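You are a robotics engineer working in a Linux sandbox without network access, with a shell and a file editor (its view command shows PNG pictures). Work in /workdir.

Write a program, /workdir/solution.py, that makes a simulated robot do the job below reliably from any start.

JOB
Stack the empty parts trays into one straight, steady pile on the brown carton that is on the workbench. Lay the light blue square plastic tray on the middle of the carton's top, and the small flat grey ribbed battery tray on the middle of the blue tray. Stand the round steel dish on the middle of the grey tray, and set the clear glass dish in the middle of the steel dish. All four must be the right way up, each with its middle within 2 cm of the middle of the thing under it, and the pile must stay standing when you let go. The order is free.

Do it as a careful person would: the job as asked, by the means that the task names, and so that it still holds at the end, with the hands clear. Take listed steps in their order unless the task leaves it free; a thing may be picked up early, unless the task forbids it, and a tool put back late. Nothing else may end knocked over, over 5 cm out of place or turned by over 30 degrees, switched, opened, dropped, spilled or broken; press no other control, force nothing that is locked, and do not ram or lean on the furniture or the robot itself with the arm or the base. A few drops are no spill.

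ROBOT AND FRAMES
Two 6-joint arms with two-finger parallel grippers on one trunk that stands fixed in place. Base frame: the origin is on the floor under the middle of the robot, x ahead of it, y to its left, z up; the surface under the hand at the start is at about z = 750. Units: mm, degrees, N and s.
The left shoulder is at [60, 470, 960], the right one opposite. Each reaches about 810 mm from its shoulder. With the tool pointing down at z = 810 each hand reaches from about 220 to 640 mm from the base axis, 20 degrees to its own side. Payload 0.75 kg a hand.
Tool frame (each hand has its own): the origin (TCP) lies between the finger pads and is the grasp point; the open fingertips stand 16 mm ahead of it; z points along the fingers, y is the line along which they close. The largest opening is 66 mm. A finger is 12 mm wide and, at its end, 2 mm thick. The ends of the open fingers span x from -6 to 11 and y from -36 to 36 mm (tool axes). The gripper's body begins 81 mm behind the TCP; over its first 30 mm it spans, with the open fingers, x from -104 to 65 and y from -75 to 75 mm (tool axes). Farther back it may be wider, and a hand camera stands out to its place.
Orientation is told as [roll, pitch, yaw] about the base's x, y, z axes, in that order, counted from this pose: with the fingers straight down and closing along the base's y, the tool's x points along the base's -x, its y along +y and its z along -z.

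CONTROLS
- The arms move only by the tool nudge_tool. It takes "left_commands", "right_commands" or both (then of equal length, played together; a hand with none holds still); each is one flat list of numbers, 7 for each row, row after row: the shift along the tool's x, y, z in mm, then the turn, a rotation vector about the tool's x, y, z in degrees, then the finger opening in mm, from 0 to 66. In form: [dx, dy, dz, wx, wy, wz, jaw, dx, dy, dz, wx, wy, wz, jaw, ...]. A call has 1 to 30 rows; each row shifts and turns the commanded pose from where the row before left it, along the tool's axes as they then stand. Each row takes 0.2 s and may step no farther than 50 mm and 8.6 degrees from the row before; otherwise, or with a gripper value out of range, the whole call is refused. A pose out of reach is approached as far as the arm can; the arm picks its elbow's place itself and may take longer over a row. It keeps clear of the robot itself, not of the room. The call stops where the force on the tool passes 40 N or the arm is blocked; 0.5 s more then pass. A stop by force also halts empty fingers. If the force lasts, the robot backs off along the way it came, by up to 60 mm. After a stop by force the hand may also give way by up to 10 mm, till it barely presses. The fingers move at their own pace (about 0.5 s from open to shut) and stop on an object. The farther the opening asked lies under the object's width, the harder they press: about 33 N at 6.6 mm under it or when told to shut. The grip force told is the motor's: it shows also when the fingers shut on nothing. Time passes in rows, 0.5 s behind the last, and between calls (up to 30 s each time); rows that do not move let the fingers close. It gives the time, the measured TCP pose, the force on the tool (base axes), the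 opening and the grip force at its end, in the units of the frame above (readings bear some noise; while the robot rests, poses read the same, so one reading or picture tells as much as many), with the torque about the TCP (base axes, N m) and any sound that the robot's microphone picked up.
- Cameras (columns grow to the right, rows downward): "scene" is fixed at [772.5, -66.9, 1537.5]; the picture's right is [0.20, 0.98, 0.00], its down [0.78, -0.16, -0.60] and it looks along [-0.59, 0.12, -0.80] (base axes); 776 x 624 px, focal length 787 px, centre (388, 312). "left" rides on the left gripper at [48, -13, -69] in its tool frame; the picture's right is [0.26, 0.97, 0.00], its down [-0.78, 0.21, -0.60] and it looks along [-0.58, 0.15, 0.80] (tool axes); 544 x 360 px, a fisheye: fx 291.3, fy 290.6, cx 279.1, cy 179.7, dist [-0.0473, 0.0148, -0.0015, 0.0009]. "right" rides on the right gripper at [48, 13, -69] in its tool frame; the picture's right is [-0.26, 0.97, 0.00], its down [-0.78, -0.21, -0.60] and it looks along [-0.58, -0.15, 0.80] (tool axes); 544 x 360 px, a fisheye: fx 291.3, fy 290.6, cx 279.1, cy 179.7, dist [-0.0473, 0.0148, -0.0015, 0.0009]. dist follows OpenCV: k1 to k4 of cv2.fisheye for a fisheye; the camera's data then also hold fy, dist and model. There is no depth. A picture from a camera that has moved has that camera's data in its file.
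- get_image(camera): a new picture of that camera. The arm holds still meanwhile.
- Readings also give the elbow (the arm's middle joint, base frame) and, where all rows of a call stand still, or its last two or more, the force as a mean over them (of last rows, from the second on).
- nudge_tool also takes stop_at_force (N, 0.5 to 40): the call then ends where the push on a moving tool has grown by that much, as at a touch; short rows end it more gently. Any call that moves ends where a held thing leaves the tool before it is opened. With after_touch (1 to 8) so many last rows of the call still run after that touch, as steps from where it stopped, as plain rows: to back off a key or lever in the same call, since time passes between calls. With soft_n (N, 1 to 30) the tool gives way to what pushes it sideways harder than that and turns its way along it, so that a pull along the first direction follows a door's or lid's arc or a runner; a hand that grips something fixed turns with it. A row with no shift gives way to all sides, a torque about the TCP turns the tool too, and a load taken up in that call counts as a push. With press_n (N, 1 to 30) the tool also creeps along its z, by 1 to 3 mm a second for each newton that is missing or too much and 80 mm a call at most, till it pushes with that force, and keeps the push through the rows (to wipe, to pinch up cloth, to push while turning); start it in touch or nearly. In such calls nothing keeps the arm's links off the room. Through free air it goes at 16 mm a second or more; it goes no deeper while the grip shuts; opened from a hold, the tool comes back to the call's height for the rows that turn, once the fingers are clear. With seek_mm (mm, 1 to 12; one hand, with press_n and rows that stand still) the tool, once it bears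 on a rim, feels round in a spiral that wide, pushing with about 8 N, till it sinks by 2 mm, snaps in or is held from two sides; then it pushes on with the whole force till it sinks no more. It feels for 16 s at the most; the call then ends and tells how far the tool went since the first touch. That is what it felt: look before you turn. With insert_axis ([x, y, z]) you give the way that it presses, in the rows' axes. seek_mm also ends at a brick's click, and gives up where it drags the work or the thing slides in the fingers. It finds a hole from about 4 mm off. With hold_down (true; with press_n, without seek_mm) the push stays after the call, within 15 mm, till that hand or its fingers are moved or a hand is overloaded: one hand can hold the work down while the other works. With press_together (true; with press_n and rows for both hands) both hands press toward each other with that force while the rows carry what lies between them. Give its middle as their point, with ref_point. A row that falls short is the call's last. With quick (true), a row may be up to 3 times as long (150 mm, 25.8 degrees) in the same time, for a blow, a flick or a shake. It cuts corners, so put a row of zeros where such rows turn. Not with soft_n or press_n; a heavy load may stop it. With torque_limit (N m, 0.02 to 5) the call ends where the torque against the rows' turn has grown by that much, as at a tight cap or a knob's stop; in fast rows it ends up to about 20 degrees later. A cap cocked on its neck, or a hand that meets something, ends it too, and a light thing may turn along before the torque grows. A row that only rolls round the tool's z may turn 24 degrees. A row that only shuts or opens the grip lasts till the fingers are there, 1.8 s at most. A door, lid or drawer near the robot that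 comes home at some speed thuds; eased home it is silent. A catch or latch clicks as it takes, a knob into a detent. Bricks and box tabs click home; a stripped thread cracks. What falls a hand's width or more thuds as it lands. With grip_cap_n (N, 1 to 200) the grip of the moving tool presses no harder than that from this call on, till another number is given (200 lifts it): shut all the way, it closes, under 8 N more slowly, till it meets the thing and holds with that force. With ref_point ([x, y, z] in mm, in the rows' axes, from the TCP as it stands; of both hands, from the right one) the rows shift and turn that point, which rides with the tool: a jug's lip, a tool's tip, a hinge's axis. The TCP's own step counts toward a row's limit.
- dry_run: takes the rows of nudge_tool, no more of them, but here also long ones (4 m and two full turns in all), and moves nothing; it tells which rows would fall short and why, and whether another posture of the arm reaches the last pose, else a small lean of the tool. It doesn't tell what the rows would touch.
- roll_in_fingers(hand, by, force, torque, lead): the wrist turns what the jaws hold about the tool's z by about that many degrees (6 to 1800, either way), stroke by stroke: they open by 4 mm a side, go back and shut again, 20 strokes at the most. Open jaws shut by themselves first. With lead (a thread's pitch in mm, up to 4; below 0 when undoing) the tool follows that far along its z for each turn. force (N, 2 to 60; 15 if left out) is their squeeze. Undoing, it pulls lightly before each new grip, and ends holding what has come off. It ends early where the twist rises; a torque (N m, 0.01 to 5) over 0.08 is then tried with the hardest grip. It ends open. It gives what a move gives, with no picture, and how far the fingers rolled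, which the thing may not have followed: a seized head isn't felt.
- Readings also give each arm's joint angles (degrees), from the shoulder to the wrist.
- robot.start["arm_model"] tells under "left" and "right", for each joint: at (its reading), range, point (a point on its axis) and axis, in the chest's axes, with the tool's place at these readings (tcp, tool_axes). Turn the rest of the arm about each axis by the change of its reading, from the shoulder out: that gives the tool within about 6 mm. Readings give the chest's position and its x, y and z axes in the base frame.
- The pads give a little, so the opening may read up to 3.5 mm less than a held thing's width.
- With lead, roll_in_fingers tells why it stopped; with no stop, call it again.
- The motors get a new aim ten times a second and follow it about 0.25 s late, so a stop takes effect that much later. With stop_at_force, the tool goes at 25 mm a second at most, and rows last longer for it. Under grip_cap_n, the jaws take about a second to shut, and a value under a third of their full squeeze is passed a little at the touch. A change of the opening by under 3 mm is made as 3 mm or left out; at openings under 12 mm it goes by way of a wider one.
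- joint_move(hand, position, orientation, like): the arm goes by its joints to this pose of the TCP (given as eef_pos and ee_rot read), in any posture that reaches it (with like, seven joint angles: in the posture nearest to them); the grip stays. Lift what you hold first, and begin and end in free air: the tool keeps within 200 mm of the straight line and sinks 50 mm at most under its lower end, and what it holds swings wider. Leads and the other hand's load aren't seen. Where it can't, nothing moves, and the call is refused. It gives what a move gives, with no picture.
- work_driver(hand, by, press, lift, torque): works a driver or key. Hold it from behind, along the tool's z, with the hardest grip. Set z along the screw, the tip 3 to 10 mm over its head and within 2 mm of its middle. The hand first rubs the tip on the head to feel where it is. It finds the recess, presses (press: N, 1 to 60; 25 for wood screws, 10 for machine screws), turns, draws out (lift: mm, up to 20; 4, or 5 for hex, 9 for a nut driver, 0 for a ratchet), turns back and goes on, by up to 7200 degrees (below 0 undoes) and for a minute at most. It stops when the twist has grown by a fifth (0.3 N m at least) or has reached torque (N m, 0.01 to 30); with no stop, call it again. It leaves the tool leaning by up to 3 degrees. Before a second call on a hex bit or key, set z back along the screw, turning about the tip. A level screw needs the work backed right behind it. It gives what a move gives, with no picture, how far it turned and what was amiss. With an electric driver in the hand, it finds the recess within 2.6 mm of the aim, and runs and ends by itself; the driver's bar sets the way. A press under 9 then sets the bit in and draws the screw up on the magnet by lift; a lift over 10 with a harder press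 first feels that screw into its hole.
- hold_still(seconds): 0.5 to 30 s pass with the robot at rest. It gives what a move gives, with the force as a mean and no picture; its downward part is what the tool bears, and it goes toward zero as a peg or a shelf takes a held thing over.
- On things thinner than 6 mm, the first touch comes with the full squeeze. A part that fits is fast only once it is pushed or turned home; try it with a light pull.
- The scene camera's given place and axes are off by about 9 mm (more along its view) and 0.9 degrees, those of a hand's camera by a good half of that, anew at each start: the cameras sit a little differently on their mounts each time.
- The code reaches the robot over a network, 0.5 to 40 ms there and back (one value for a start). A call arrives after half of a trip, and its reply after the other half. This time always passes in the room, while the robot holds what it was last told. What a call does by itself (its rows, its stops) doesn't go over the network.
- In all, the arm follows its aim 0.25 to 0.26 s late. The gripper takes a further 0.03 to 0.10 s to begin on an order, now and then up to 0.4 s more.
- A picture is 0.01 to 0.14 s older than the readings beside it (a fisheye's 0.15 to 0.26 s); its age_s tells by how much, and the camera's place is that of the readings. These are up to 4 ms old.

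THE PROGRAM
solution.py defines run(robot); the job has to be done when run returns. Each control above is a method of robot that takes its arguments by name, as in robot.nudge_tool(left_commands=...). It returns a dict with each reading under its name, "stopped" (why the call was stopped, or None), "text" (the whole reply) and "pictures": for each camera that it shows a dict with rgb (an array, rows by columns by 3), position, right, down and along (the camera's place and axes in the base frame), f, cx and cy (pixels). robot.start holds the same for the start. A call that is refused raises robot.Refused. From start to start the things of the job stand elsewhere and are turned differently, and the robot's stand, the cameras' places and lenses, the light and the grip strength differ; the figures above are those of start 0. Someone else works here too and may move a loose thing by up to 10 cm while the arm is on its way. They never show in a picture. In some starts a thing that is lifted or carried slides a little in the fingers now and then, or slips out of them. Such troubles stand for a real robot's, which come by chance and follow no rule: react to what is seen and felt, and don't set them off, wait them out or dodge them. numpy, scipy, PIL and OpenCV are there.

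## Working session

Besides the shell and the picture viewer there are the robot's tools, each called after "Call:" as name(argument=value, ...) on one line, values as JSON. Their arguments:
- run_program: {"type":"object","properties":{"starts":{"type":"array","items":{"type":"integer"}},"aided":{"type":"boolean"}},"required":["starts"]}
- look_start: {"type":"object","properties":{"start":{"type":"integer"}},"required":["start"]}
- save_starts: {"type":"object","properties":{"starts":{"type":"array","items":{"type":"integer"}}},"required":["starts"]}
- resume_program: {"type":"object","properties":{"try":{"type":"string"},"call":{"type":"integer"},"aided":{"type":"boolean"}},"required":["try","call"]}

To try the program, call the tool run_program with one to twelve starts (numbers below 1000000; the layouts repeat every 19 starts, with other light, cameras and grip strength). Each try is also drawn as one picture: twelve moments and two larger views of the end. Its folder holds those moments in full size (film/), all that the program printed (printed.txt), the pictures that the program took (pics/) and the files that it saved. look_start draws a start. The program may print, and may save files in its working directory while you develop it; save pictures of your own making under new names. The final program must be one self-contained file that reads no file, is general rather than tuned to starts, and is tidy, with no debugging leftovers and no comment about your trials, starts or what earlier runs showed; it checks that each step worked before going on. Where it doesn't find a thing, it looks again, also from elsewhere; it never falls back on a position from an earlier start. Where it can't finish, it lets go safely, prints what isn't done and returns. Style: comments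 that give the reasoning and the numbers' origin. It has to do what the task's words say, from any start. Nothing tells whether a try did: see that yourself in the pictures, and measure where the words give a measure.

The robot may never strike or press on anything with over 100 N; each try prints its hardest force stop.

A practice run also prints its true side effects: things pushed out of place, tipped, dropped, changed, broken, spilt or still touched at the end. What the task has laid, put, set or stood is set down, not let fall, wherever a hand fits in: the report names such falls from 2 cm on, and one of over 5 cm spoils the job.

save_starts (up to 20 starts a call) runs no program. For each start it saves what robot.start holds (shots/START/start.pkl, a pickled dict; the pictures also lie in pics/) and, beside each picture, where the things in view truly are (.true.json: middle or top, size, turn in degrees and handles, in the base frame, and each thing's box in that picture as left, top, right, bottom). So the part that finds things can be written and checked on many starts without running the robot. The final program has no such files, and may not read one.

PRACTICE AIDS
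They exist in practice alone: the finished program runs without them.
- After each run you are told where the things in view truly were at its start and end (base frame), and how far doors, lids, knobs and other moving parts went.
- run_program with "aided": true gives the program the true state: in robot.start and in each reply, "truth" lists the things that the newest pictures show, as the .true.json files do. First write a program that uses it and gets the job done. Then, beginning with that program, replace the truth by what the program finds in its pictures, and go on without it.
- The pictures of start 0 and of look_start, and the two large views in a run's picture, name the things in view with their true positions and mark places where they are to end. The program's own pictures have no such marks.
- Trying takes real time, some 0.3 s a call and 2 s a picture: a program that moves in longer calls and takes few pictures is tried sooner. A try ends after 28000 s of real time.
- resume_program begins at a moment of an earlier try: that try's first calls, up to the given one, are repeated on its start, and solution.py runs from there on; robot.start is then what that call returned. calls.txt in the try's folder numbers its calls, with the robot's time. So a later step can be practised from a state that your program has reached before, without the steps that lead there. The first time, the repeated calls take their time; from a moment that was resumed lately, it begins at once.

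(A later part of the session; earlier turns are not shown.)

View /workdir/pics/m0.png

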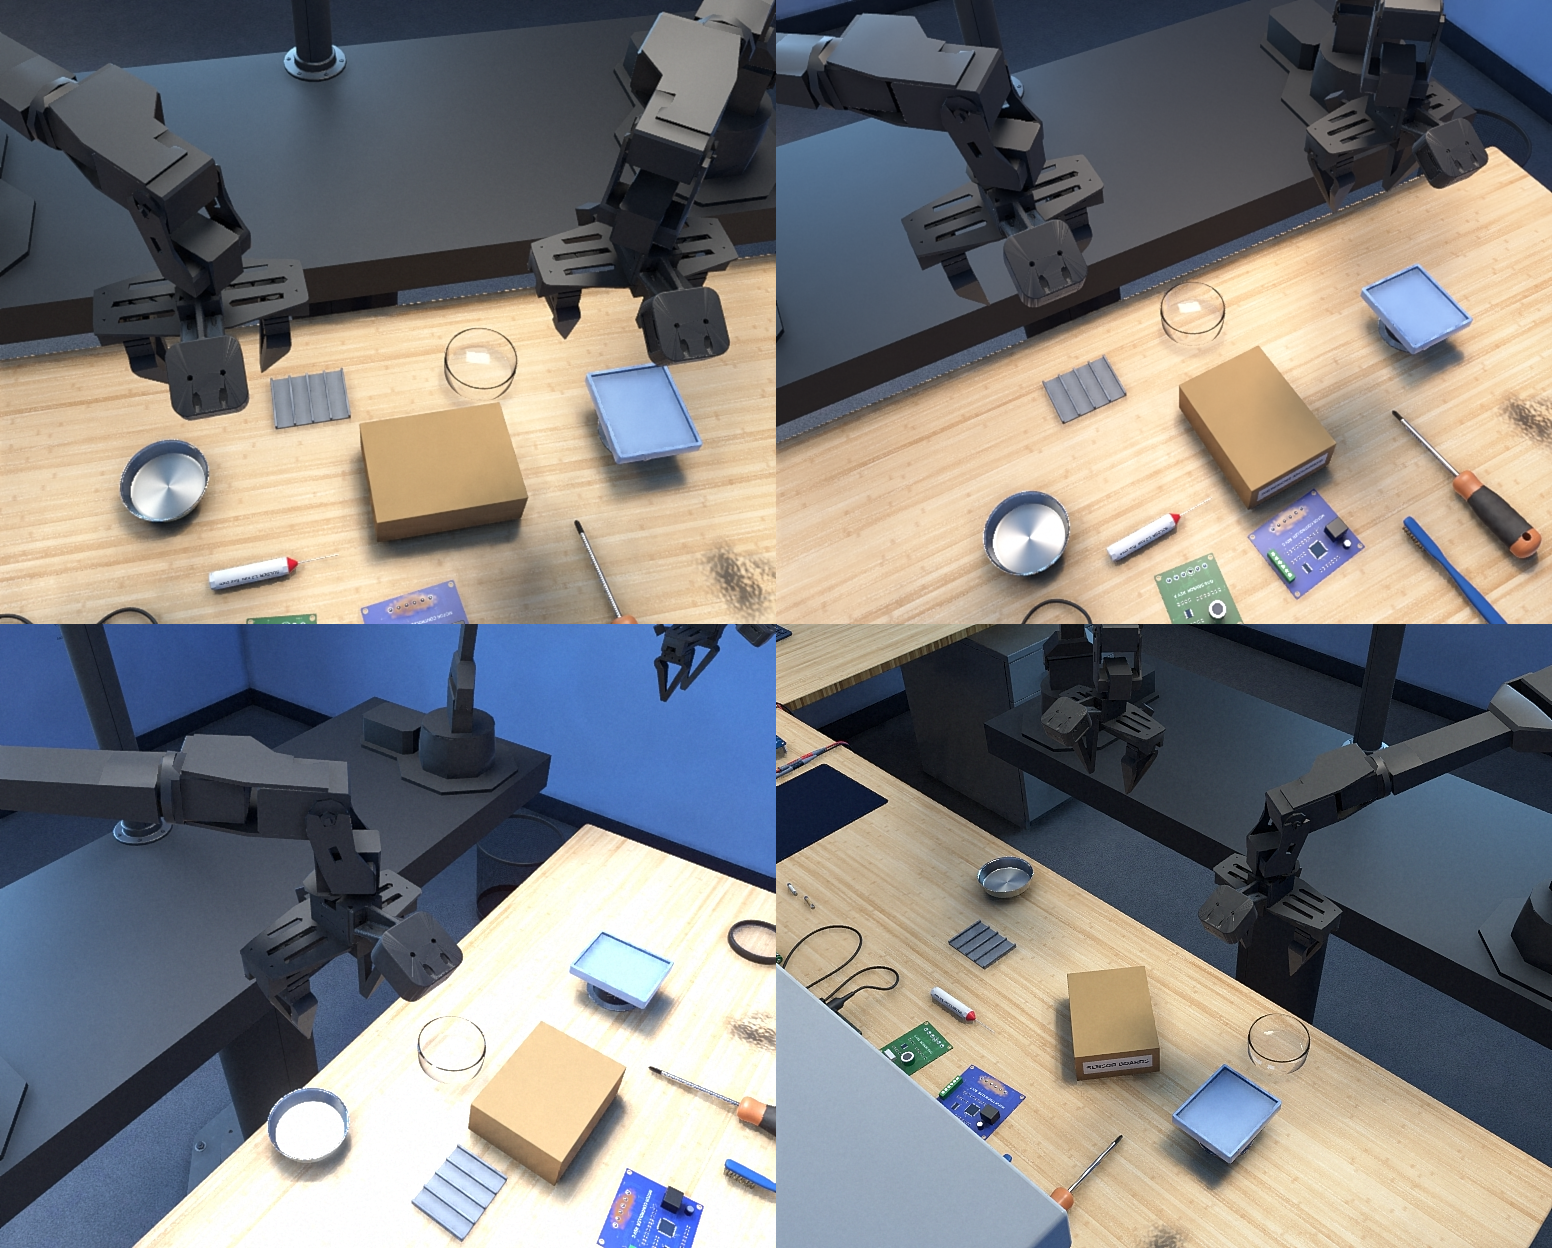

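View /workdir/pics/m1.png

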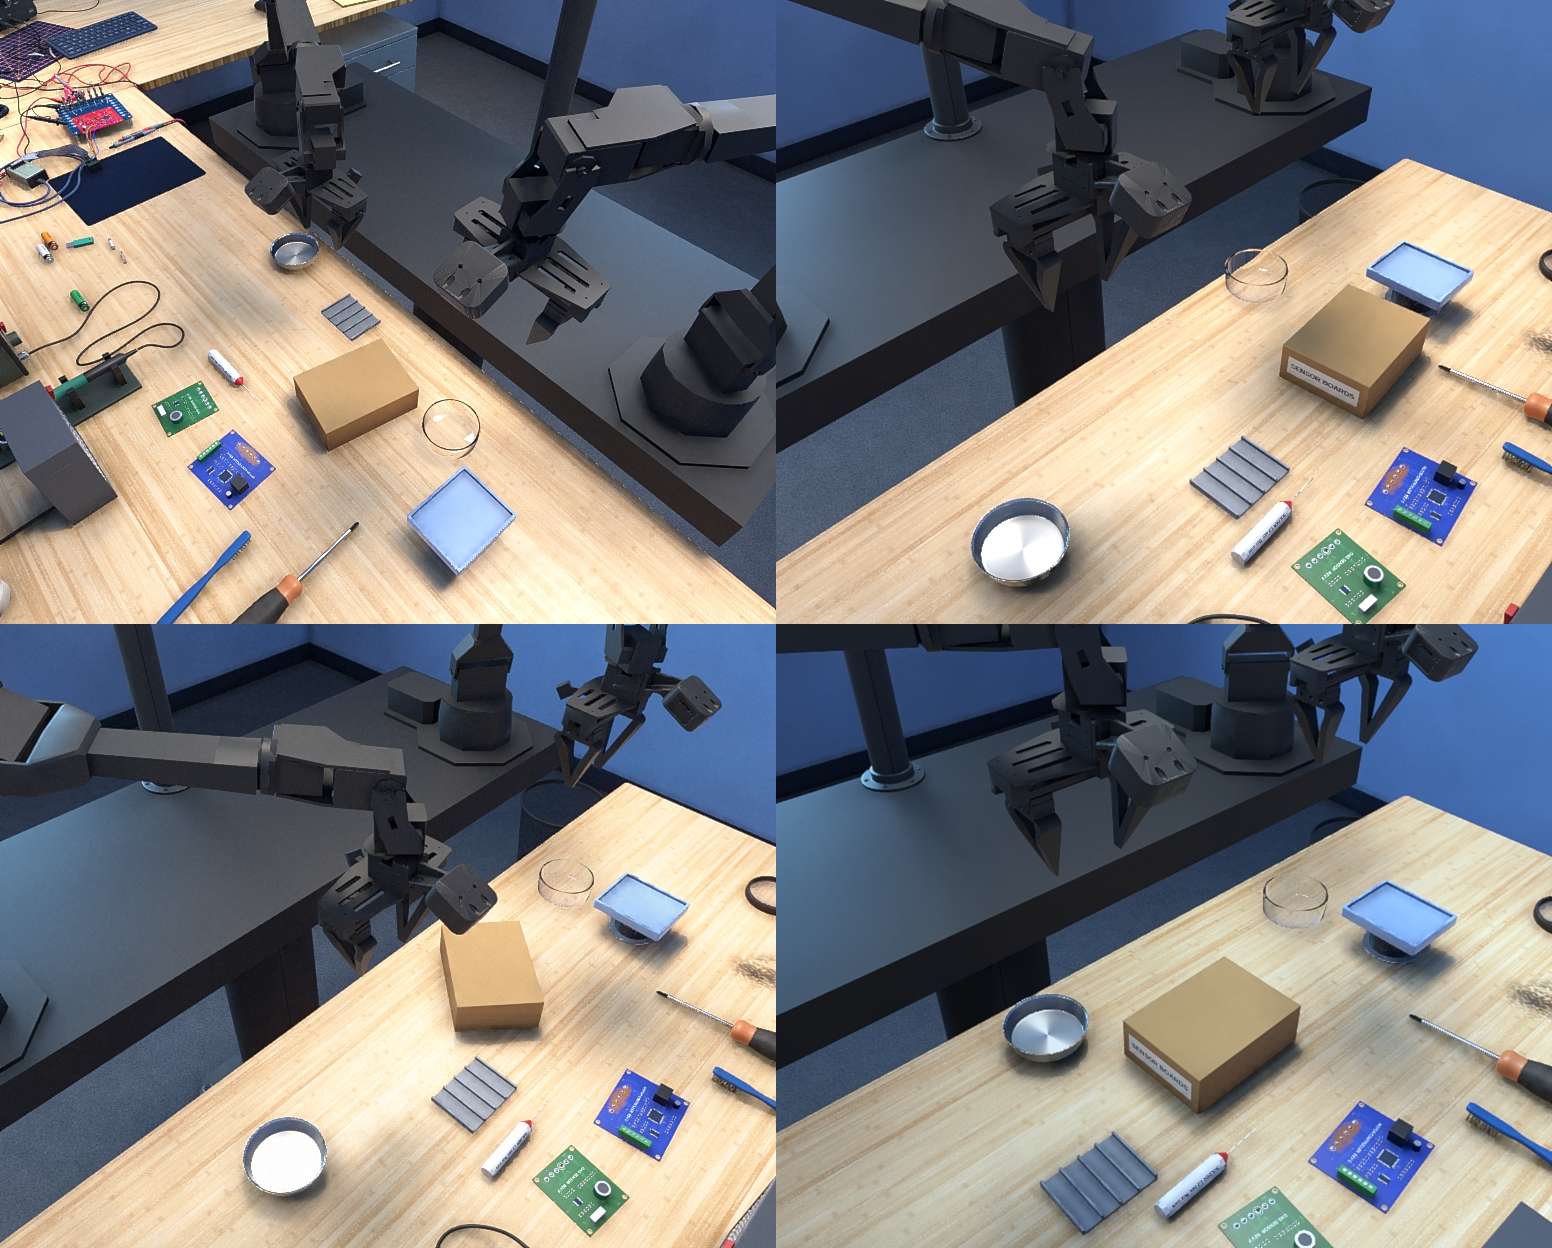

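View /workdir/pics/m2.png

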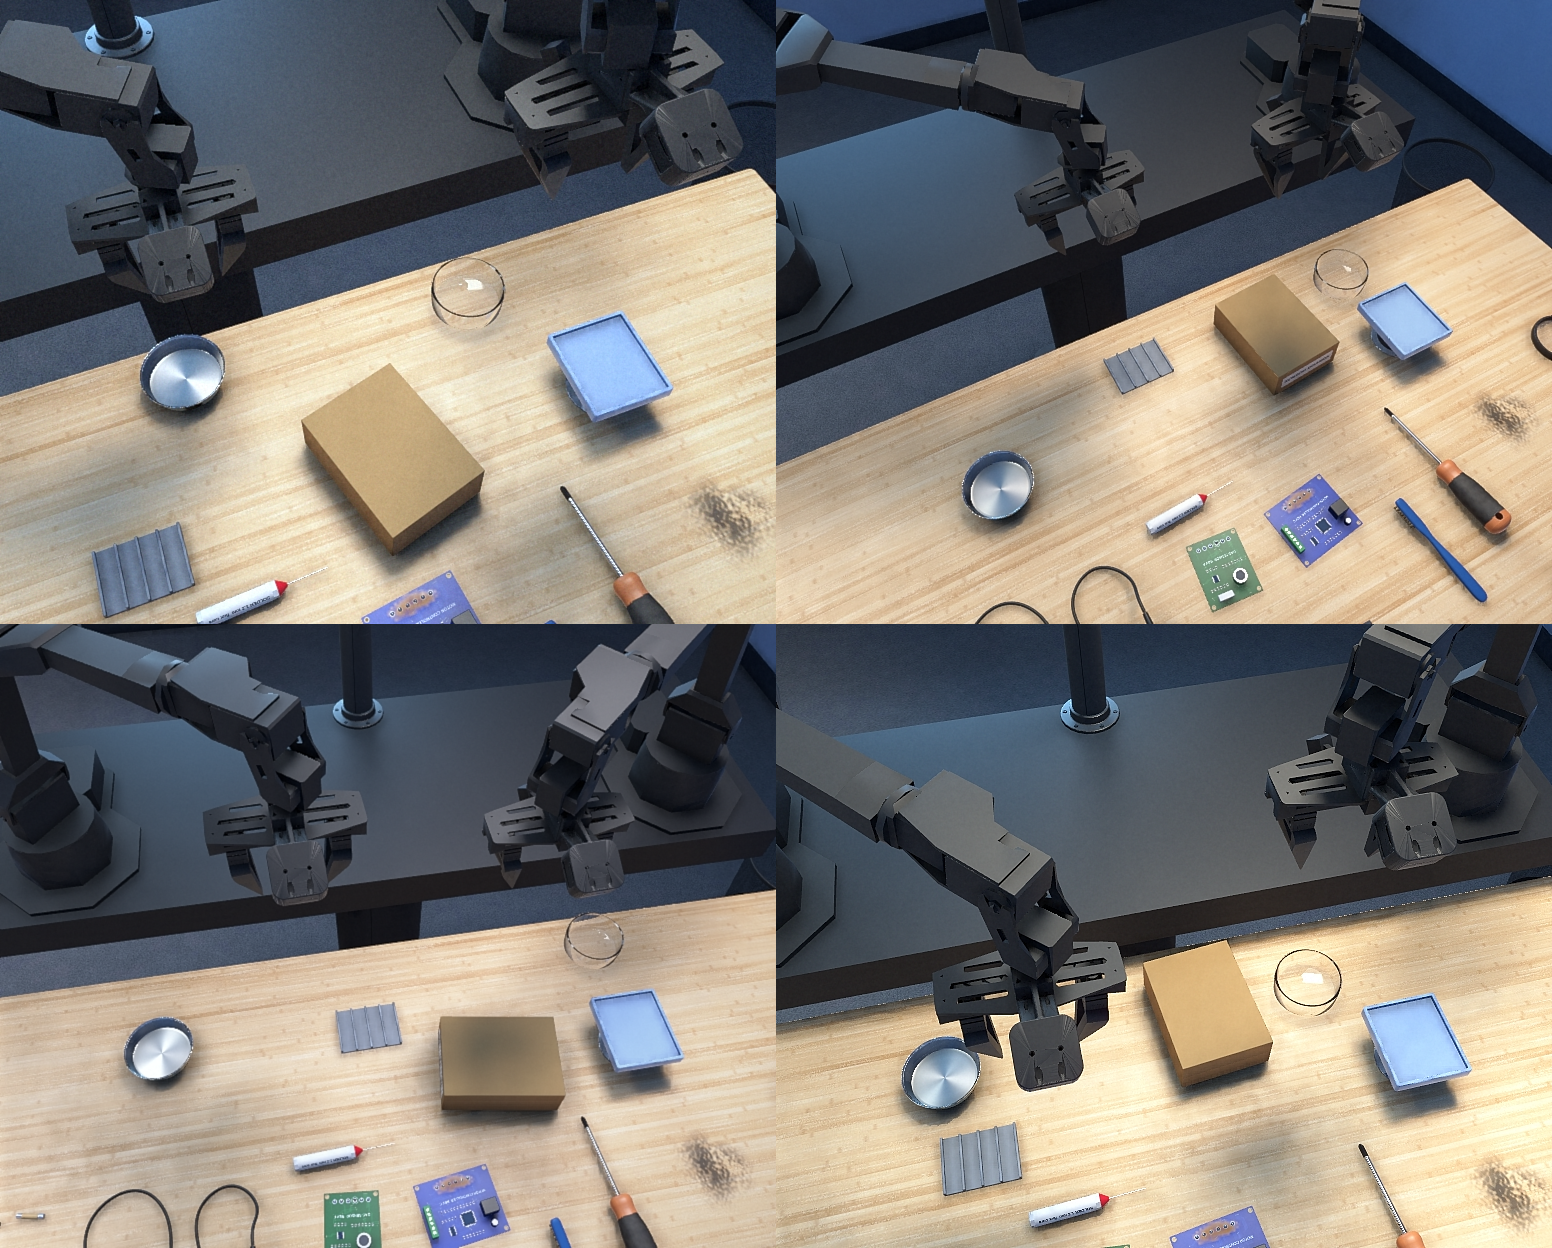

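View /workdir/pics/m3.png

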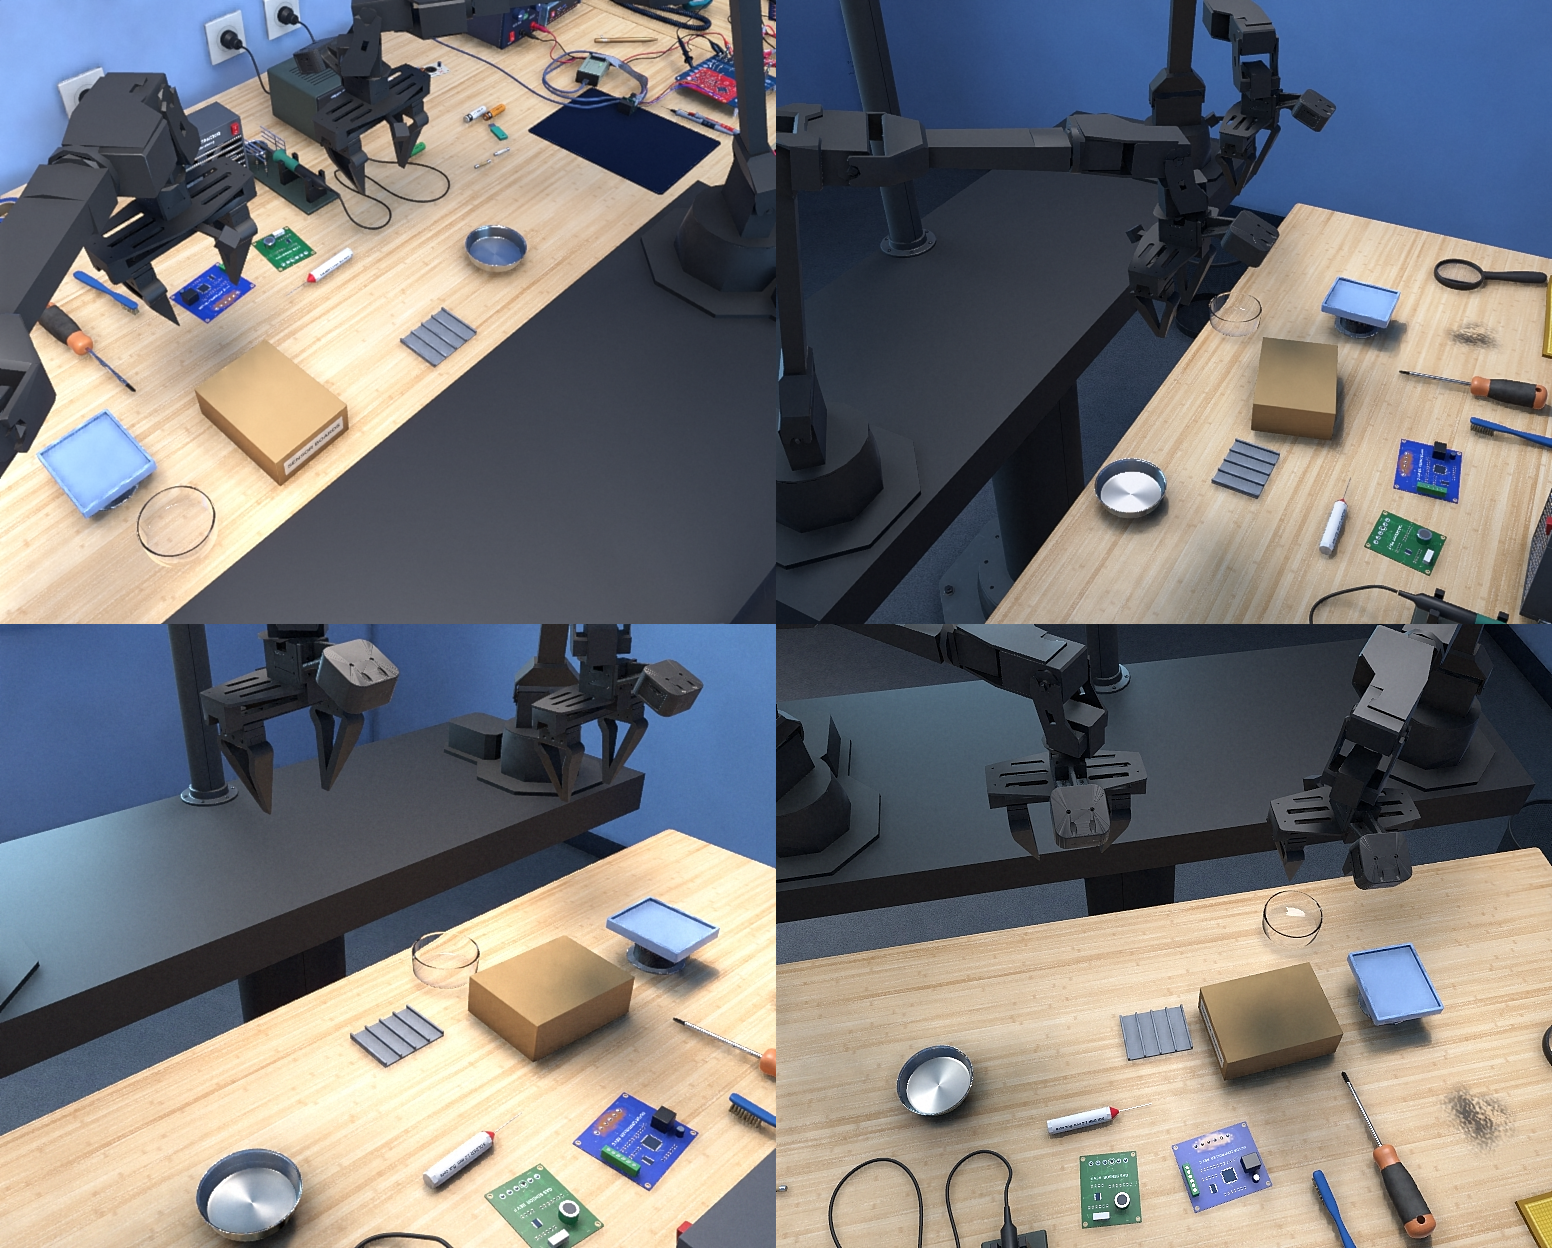

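View /workdir/pics/m4.png

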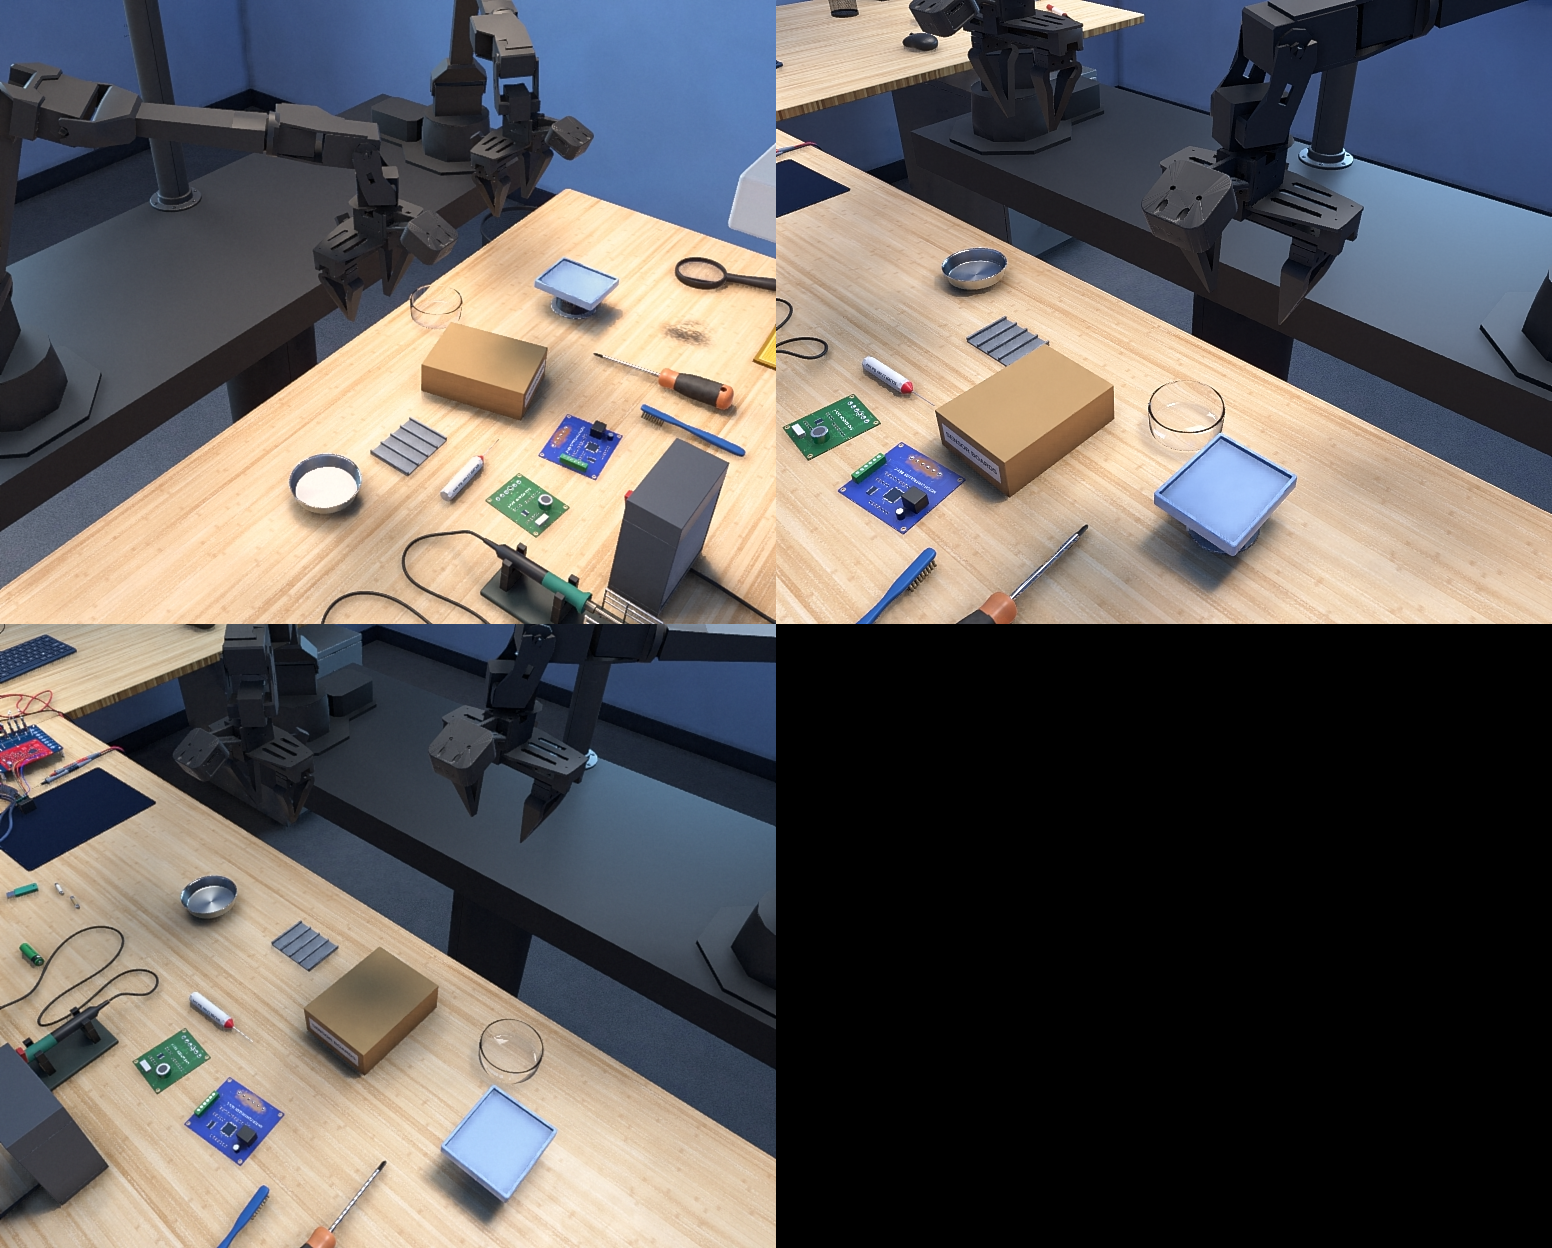

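```bash
cd /workdir; cat > crops.py <<'E'
import json,cv2,numpy as np
N=['board holder','battery tray','steel parts dish','glass dish']
rows=[]
for s in [7,14,17,5]:
    d=json.load(open(f'shots/{s}/pics/000_scene.true.json'))['things']
    im=cv2.imread(f'shots/{s}/pics/000_scene.png')
    r=[]
    for n in N:
        b=[t for t in d if t['name']==n][0]['box']
        c=((b[0]+b[2])/2,(b[1]+b[3])/2); w=max(b[2]-b[0],b[3]-b[1])*0.6
        k=180/w
        r.append(cv2.warpAffine(im,np.array([[k,0,180-k*c[0]],[0,k,180-k*c[1]]]),(360,360),flags=cv2.INTER_CUBIC))
    rows.append(np.hstack(r))
cv2.imwrite('pics/c.png',np.vstack(rows))
ims=[np.hstack([cv2.imread(f'shots/{s}/pics/000_{c}.png') for c in ('right','left')]) for s in (0,2,4)]
cv2.imwrite('pics/h.png',np.vstack(ims))
E
python3 crops.py
```

```text
(no output)
```

View /workdir/pics/c.png

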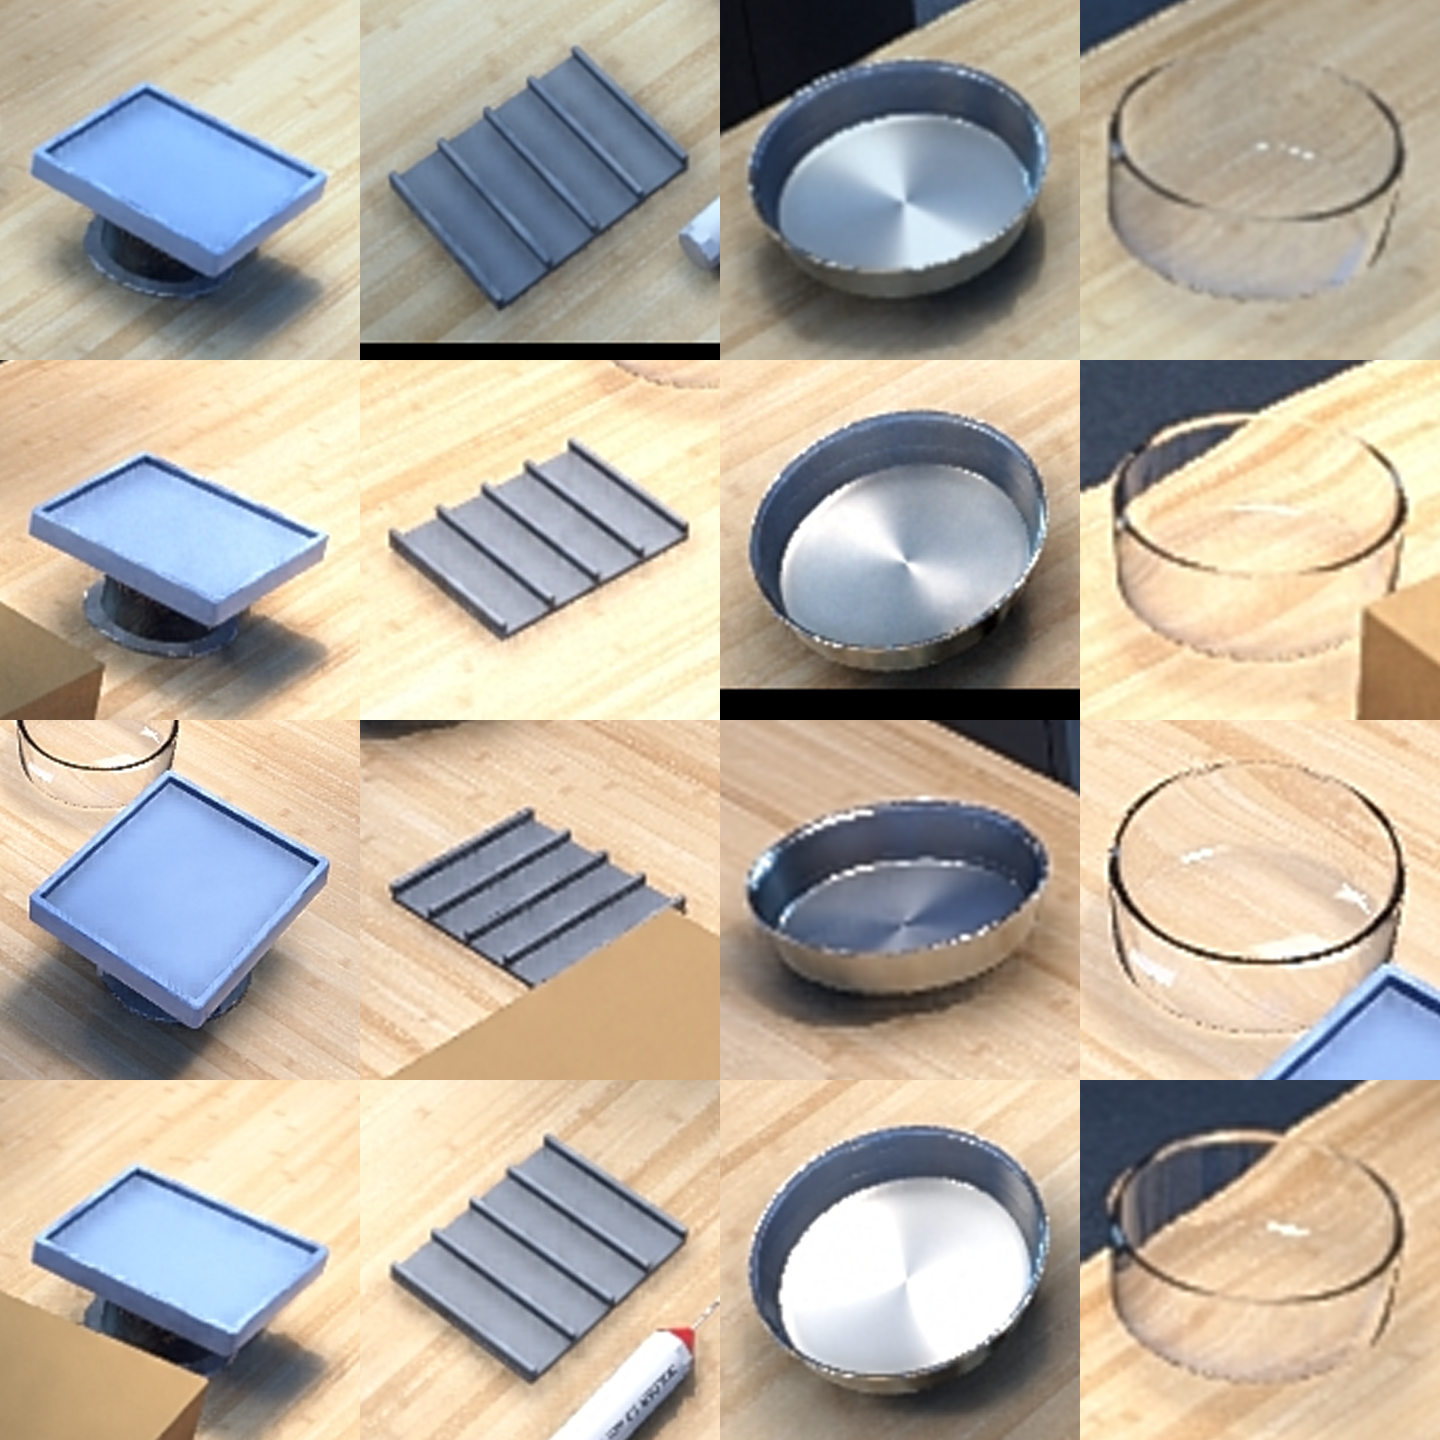

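View /workdir/pics/h.png

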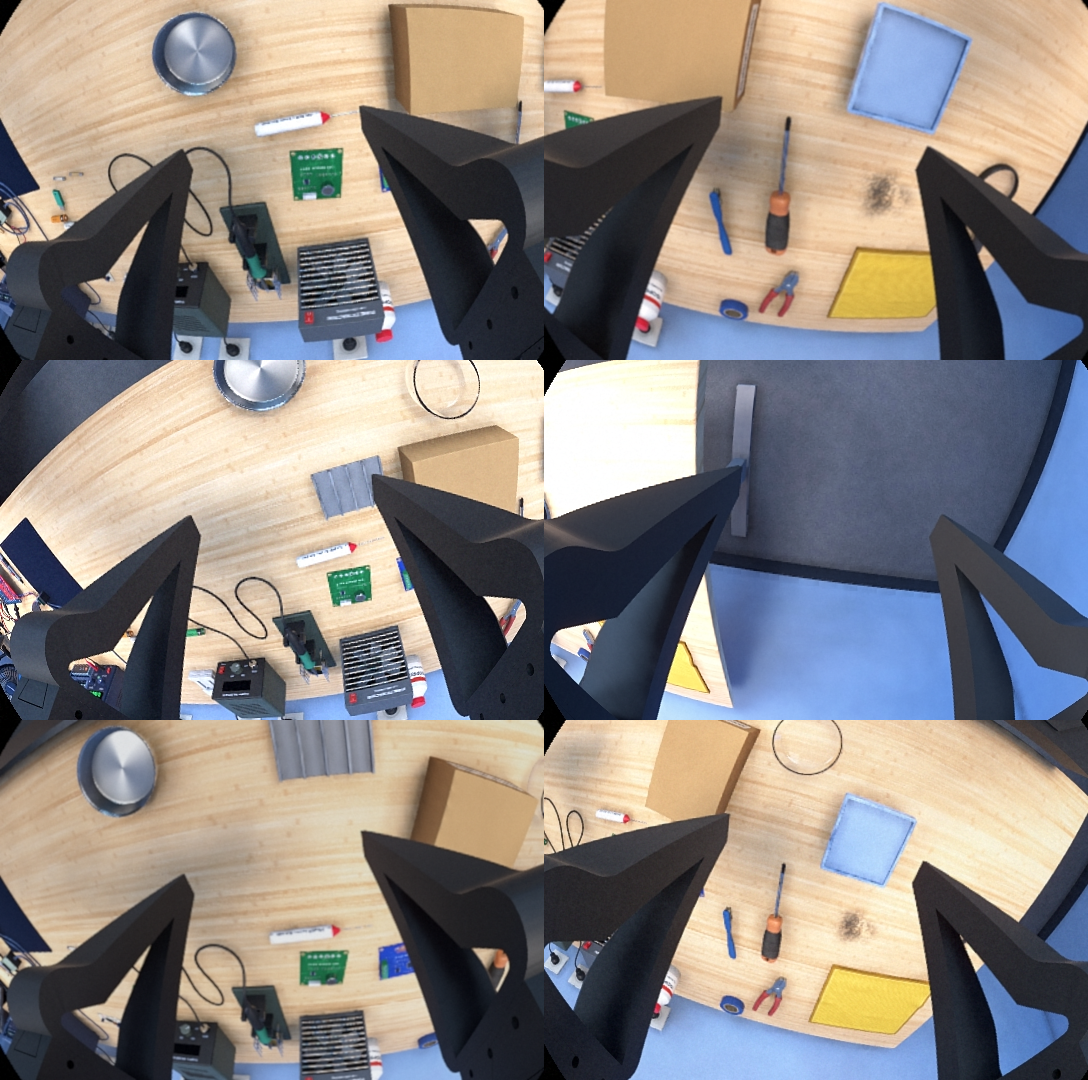

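```bash
mkdir -p /workdir/dev; cd /workdir; cat > dev/base0.py <<'E'
import numpy as np, cv2, pickle, time
from scipy.spatial.transform import Rotation as Rot
R0=np.diag([-1.,1,-1])
def rpy(r): return Rot.from_euler('xyz',r,degrees=True).as_matrix()@R0
LOG=[]
class Arm:
    def __init__(s,robot,side):
        s.r=robot; s.side=side; s.read(robot.start); s.cp=s.p.copy(); s.cR=s.R.copy(); s.jaw=66
    def read(s,o):
        s.o=o; s.p=np.array(o[s.side+'_eef_pos'],float); s.R=rpy(o[s.side+'_ee_rot']); s.F=np.array(o[s.side+'_ft_force']); s.w=o[s.side+'_width']
    def rows(s,p,R,jaw,step=30,ang=7):
        dp=np.array(p)-s.cp; rv=Rot.from_matrix(s.cR.T@R).as_rotvec()
        n=int(max(1,np.ceil(np.linalg.norm(dp)/step),np.ceil(np.degrees(np.linalg.norm(rv))/ang)))
        out=[];Rc=s.cR
        for i in range(n):
            out.append(list(Rc.T@dp/n)+list(np.degrees(rv)/n)+[jaw]); Rc=Rc@Rot.from_rotvec(rv/n).as_matrix()
        return out
    def go(s,p,R=None,jaw=None,step=30,still=0,tag='',**k):
        R=s.cR if R is None else R; jaw=s.jaw if jaw is None else jaw
        rows=s.rows(p,R,jaw,step)+[[0]*6+[jaw]]*still
        for i in range(0,len(rows),30):
            o=s.r.nudge_tool(**{s.side+'_commands':[float(x) for r in rows[i:i+30] for x in r]},**k)
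        s.cp=np.array(p,float); s.cR=R; s.jaw=jaw; s.read(o)
        print(tag,s.side,'t',o['t'],'cmd',np.round(s.cp,1),'err',np.round(s.p-s.cp,1),'roterr',np.round(Rot.from_matrix(s.R@s.cR.T).as_rotvec(degrees=True),1),'F',s.F,'w',s.w,o[s.side+'_finger_force'],o['stopped'],list(o['pictures']) if o.get('pictures') else '')
        return o
def snap(robot,cam,tag):
    o=robot.get_image(camera=cam); LOG.append((tag,cam,o)); return o
def thing(o,n): return [t for t in o['truth'] if t['name']==n][0]
def dump(): pickle.dump(LOG,open('log.pkl','wb'))
E
cat dev/base0.py > solution.py; cat >> solution.py <<'E'
def run(robot):
    import os; print(os.getcwd())
    L=Arm(robot,'left'); R=Arm(robot,'right')
    T=robot.start['truth']
    print(type(T), str(T)[:300])
    o=L.go(L.cp,still=2); print(o['text']); print(o.keys())
    o=L.go(L.cp,still=2)
    o=L.go(L.cp+[0,0,-50]); o=L.go(L.cp,still=1); o=L.go(L.cp+[0,0,50]); o=L.go(L.cp+[0,0,1]); o=L.go(L.cp+[0,0,1])
    o=snap(robot,'left','a'); print(o['text']); print(o.keys())
    g=lambda n: np.array(thing(robot.start,n)['centre'])
    for A,n,top in ((L,'board holder',804),(L,'glass dish',782),(R,'battery tray',758),(R,'steel parts dish',775)):
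        c=g(n)
        A.go([c[0]-20,c[1],950],rpy([0,0,0]),66,tag=n)
        for h in (120,70,40):
            A.go([c[0]-20,c[1],top+h],tag=n); snap(robot,A.side,f'{n} {h}')
        A.go([c[0]-20,c[1],top+40],jaw=20,still=3); snap(robot,A.side,f'{n} j20')
        A.go([c[0]-20,c[1],top+40],jaw=0,still=3); snap(robot,A.side,f'{n} j0')
        snap(robot,'scene',n)
        A.go([c[0]-20,c[1],950],jaw=66)
        if n=='glass dish': L.go([330,400,950])
    dump()
E
```

```text
(no output)
```

Call:
run_program(starts=[6], aided=true)

```text
start 6: the program ran to its end; ended at 46 s after 61 calls; force stops 0; side effects: none; picture: runs/002_start6/film.png
truly, at the start (base frame, mm): board holder middle [500.0, 320.0, 797.0], turned 180.0 degrees; sensor board carton middle [416.0, 77.0, 775.0], turned -131.0 degrees; battery tray middle [514.0, -69.0, 754.0], turned 180.0 degrees; steel parts dish middle [424.0, -283.0, 763.0], turned -79.0 degrees; glass dish middle [378.0, 317.0, 766.0], turned -110.0 degrees; solder wire dispenser middle [586.0, -78.0, 758.0], turned 2.0 degrees; wire reel middle [500.0, 320.0, 770.0], turned 180.0 degrees; sensor board middle [670.0, -80.0, 756.0], turned -96.0 degrees; controller board middle [670.0, 50.0, 758.0], turned -83.0 degrees; soldering iron cord middle [671.0, -288.0, 757.0]; cross screwdriver middle [690.0, 235.0, 765.0], turned -175.0 degrees; soldering iron middle [777.0, -190.0, 794.0], turned -90.0 degrees; fume extractor switch middle [803.0, -113.0, 883.0], turned to -12.0 degrees (shut -12.0, open 12.0); cartridge fuse middle [595.0, -450.0, 753.0], turned -11.0 degrees; antistatic brush middle [772.0, 160.0, 756.0], turned -172.0 degrees; extractor rotor middle [828.0, -70.0, 815.0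], turned to 0.0 degrees (shut 0.0, open 360.0)
truly, at the end (base frame, mm): board holder middle [500.0, 320.0, 797.0], turned 180.0 degrees; sensor board carton middle [416.0, 77.0, 775.0], turned -131.0 degrees; battery tray middle [514.0, -69.0, 754.0], turned 180.0 degrees; steel parts dish middle [424.0, -283.0, 763.0], turned -79.0 degrees; glass dish middle [378.0, 317.0, 766.0], turned -110.0 degrees; wire reel middle [500.0, 320.0, 770.0], turned 180.0 degrees; cartridge fuse middle [595.0, -450.0, 753.0], turned -11.0 degrees; solder wire dispenser middle [586.0, -78.0, 758.0], turned 2.0 degrees; soldering iron cord middle [671.0, -288.0, 757.0]; cartridge fuse middle [595.0, -500.0, 753.0], turned -11.0 degrees; rechargeable battery middle [700.0, -390.0, 757.0], turned 180.0 degrees; magnifying glass middle [670.0, 550.0, 759.0], turned -160.0 degrees; sensor board middle [670.0, -80.0, 756.0], turned -96.0 degrees; soldering iron middle [777.0, -190.0, 794.0], turned -90.0 degrees; rechargeable battery middle [700.0, -550.0, 757.0], turned 180.0 degrees; cross screwdriver middle [690.0, 235.0, 765.0], turned -175.0 degrees
truly, parts that move: fume extractor switch turns from -12 (shut) to 12 (open) degrees: -12 at the start, -12 to -12 on the way, -12 at the end; extractor rotor turns from 0 (shut) to 360 (open) degrees: 0 at the start, 0 to 0 on the way, 0 at the end; temperature knob turns from 0 (shut) to 240 (open) degrees: 0 at the start, 0 to 0 on the way, 0 at the end
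 w 65.7 0.0 None 
glass dish left t 19.0 cmd [358. 317. 852.] err [ 3.7 -1.4  7.5] roterr [-0.6 -0.9  0.3] F [ 2.6 -2.3  5.8] w 65.7 0.0 None 
glass dish left t 19.8 cmd [358. 317. 822.] err [ 3.9 -1.1  8.3] roterr [-0.6 -1.   0.3] F [ 3.8 -0.6  5.7] w 65.7 0.0 None 
 left t 21.6 cmd [358. 317. 822.] err [ 2.9 -1.   6. ] roterr [-0.5 -0.7  0.2] F [ 0.5 -0.1  5.2] w 19.8 0.0 None 
 left t 23.2 cmd [358. 317. 822.] err [ 2.8 -1.2  5.7] roterr [-0.6 -0.7  0.2] F [ 2.3 -1.7  5.2] w 0.0 18.8 None 
 left t 24.9 cmd [358. 317. 950.] err [-3.   1.5 -9.1] roterr [0.3 1.2 0.1] F [-0.8 -0.9 -9. ] w 66.1 0.1 None 
 left t 26.1 cmd [330. 400. 950.] err [ 1.7 -3.2 -0.9] roterr [ 0.1  0.6 -0. ] F [14.5 -4.8  1.1] w 66.1 0.0 None 
battery tray right t 27.5 cmd [494. -69. 950.] err [-17.3  -6.2   5.5] roterr [ 0.2 -0.2  0.2] F [-8.3 -7.8 -0.2] w 66.1 0.0 None 
battery tray right t 28.9 cmd [494. -69. 878.] err [-19.1  -7.9 -15.5] roterr [-1.4  1.4  0.2] F [24.2 23.1 -0.3] w 66.1 0.0 None 
battery tray right t 29.9 cmd [494. -69. 828.] err [-17.3  -6.7   3.3] roterr [-0.2  0.1  0.3] F [8.  8.6 3.6] w 66.1 0.1 None 
battery tray right t 30.6 cmd [494. -69. 798.] err [-15.2  -5.2  10.1] roterr [ 0.3 -0.3  0.3] F [2.6 4.9 5. ] w 66.1 0.0 None 
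 right t 32.4 cmd [494. -69. 798.] err [-15.8  -6.1   6. ] roterr [ 0.3 -0.3  0.1] F [3.9 3.6 3.1] w 20.1 0.1 None 
 right t 34.0 cmd [494. -69. 798.] err [-15.7  -6.5   5.5] roterr [ 0.2 -0.3  0.2] F [4.  5.3 2.9] w 0.0 17.3 None 
 right t 35.9 cmd [494. -69. 950.] err [-16.1  -7.2   4.6] roterr [ 0.3 -0.4  0.1] F [-12.8 -12.8  -3.1] w 65.7 0.1 None 
steel parts dish right t 38.2 cmd [ 404. -283.  950.] err [-16.2  -5.7  -4.1] roterr [-0.2  0.8  0.2] F [13.1  8.8  1.2] w 65.7 0.1 None 
steel parts dish right t 39.2 cmd [ 404. -283.  895.] err [-14.   -5.7   9.6] roterr [ 0.7 -0.7  0.2] F [1.3 0.9 6.2] w 65.7 0.2 None 
steel parts dish right t 40.2 cmd [ 404. -283.  845.] err [-13.9  -5.5   8.7] roterr [ 0.7 -0.7  0.2] F [1.4 1.6 5.3] w 65.7 0.1 None 
steel parts dish right t 41.0 cmd [ 404. -283.  815.] err [-13.4  -5.7   9.6] roterr [ 0.7 -0.7  0.2] F [0.9 2.6 5.5] w 65.7 0.1 None 
 right t 42.8 cmd [ 404. -283.  815.] err [-13.6  -5.7   7.8] roterr [ 0.8 -0.7  0.3] F [0.3 1.3 5.6] w 20.1 0.0 None 
 right t 44.4 cmd [ 404. -283.  815.] err [-13.9  -5.8   7.5] roterr [ 0.8 -0.6  0.2] F [1.3 1.9 3.6] w 0.0 18.0 None 
 right t 46.0 cmd [ 404. -283.  950.] err [-18.   -9.2  -7.8] roterr [-0.2  1.3  0. ] F [ 1.1  1.1 -8.3] w 65.7 0.0 None
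```

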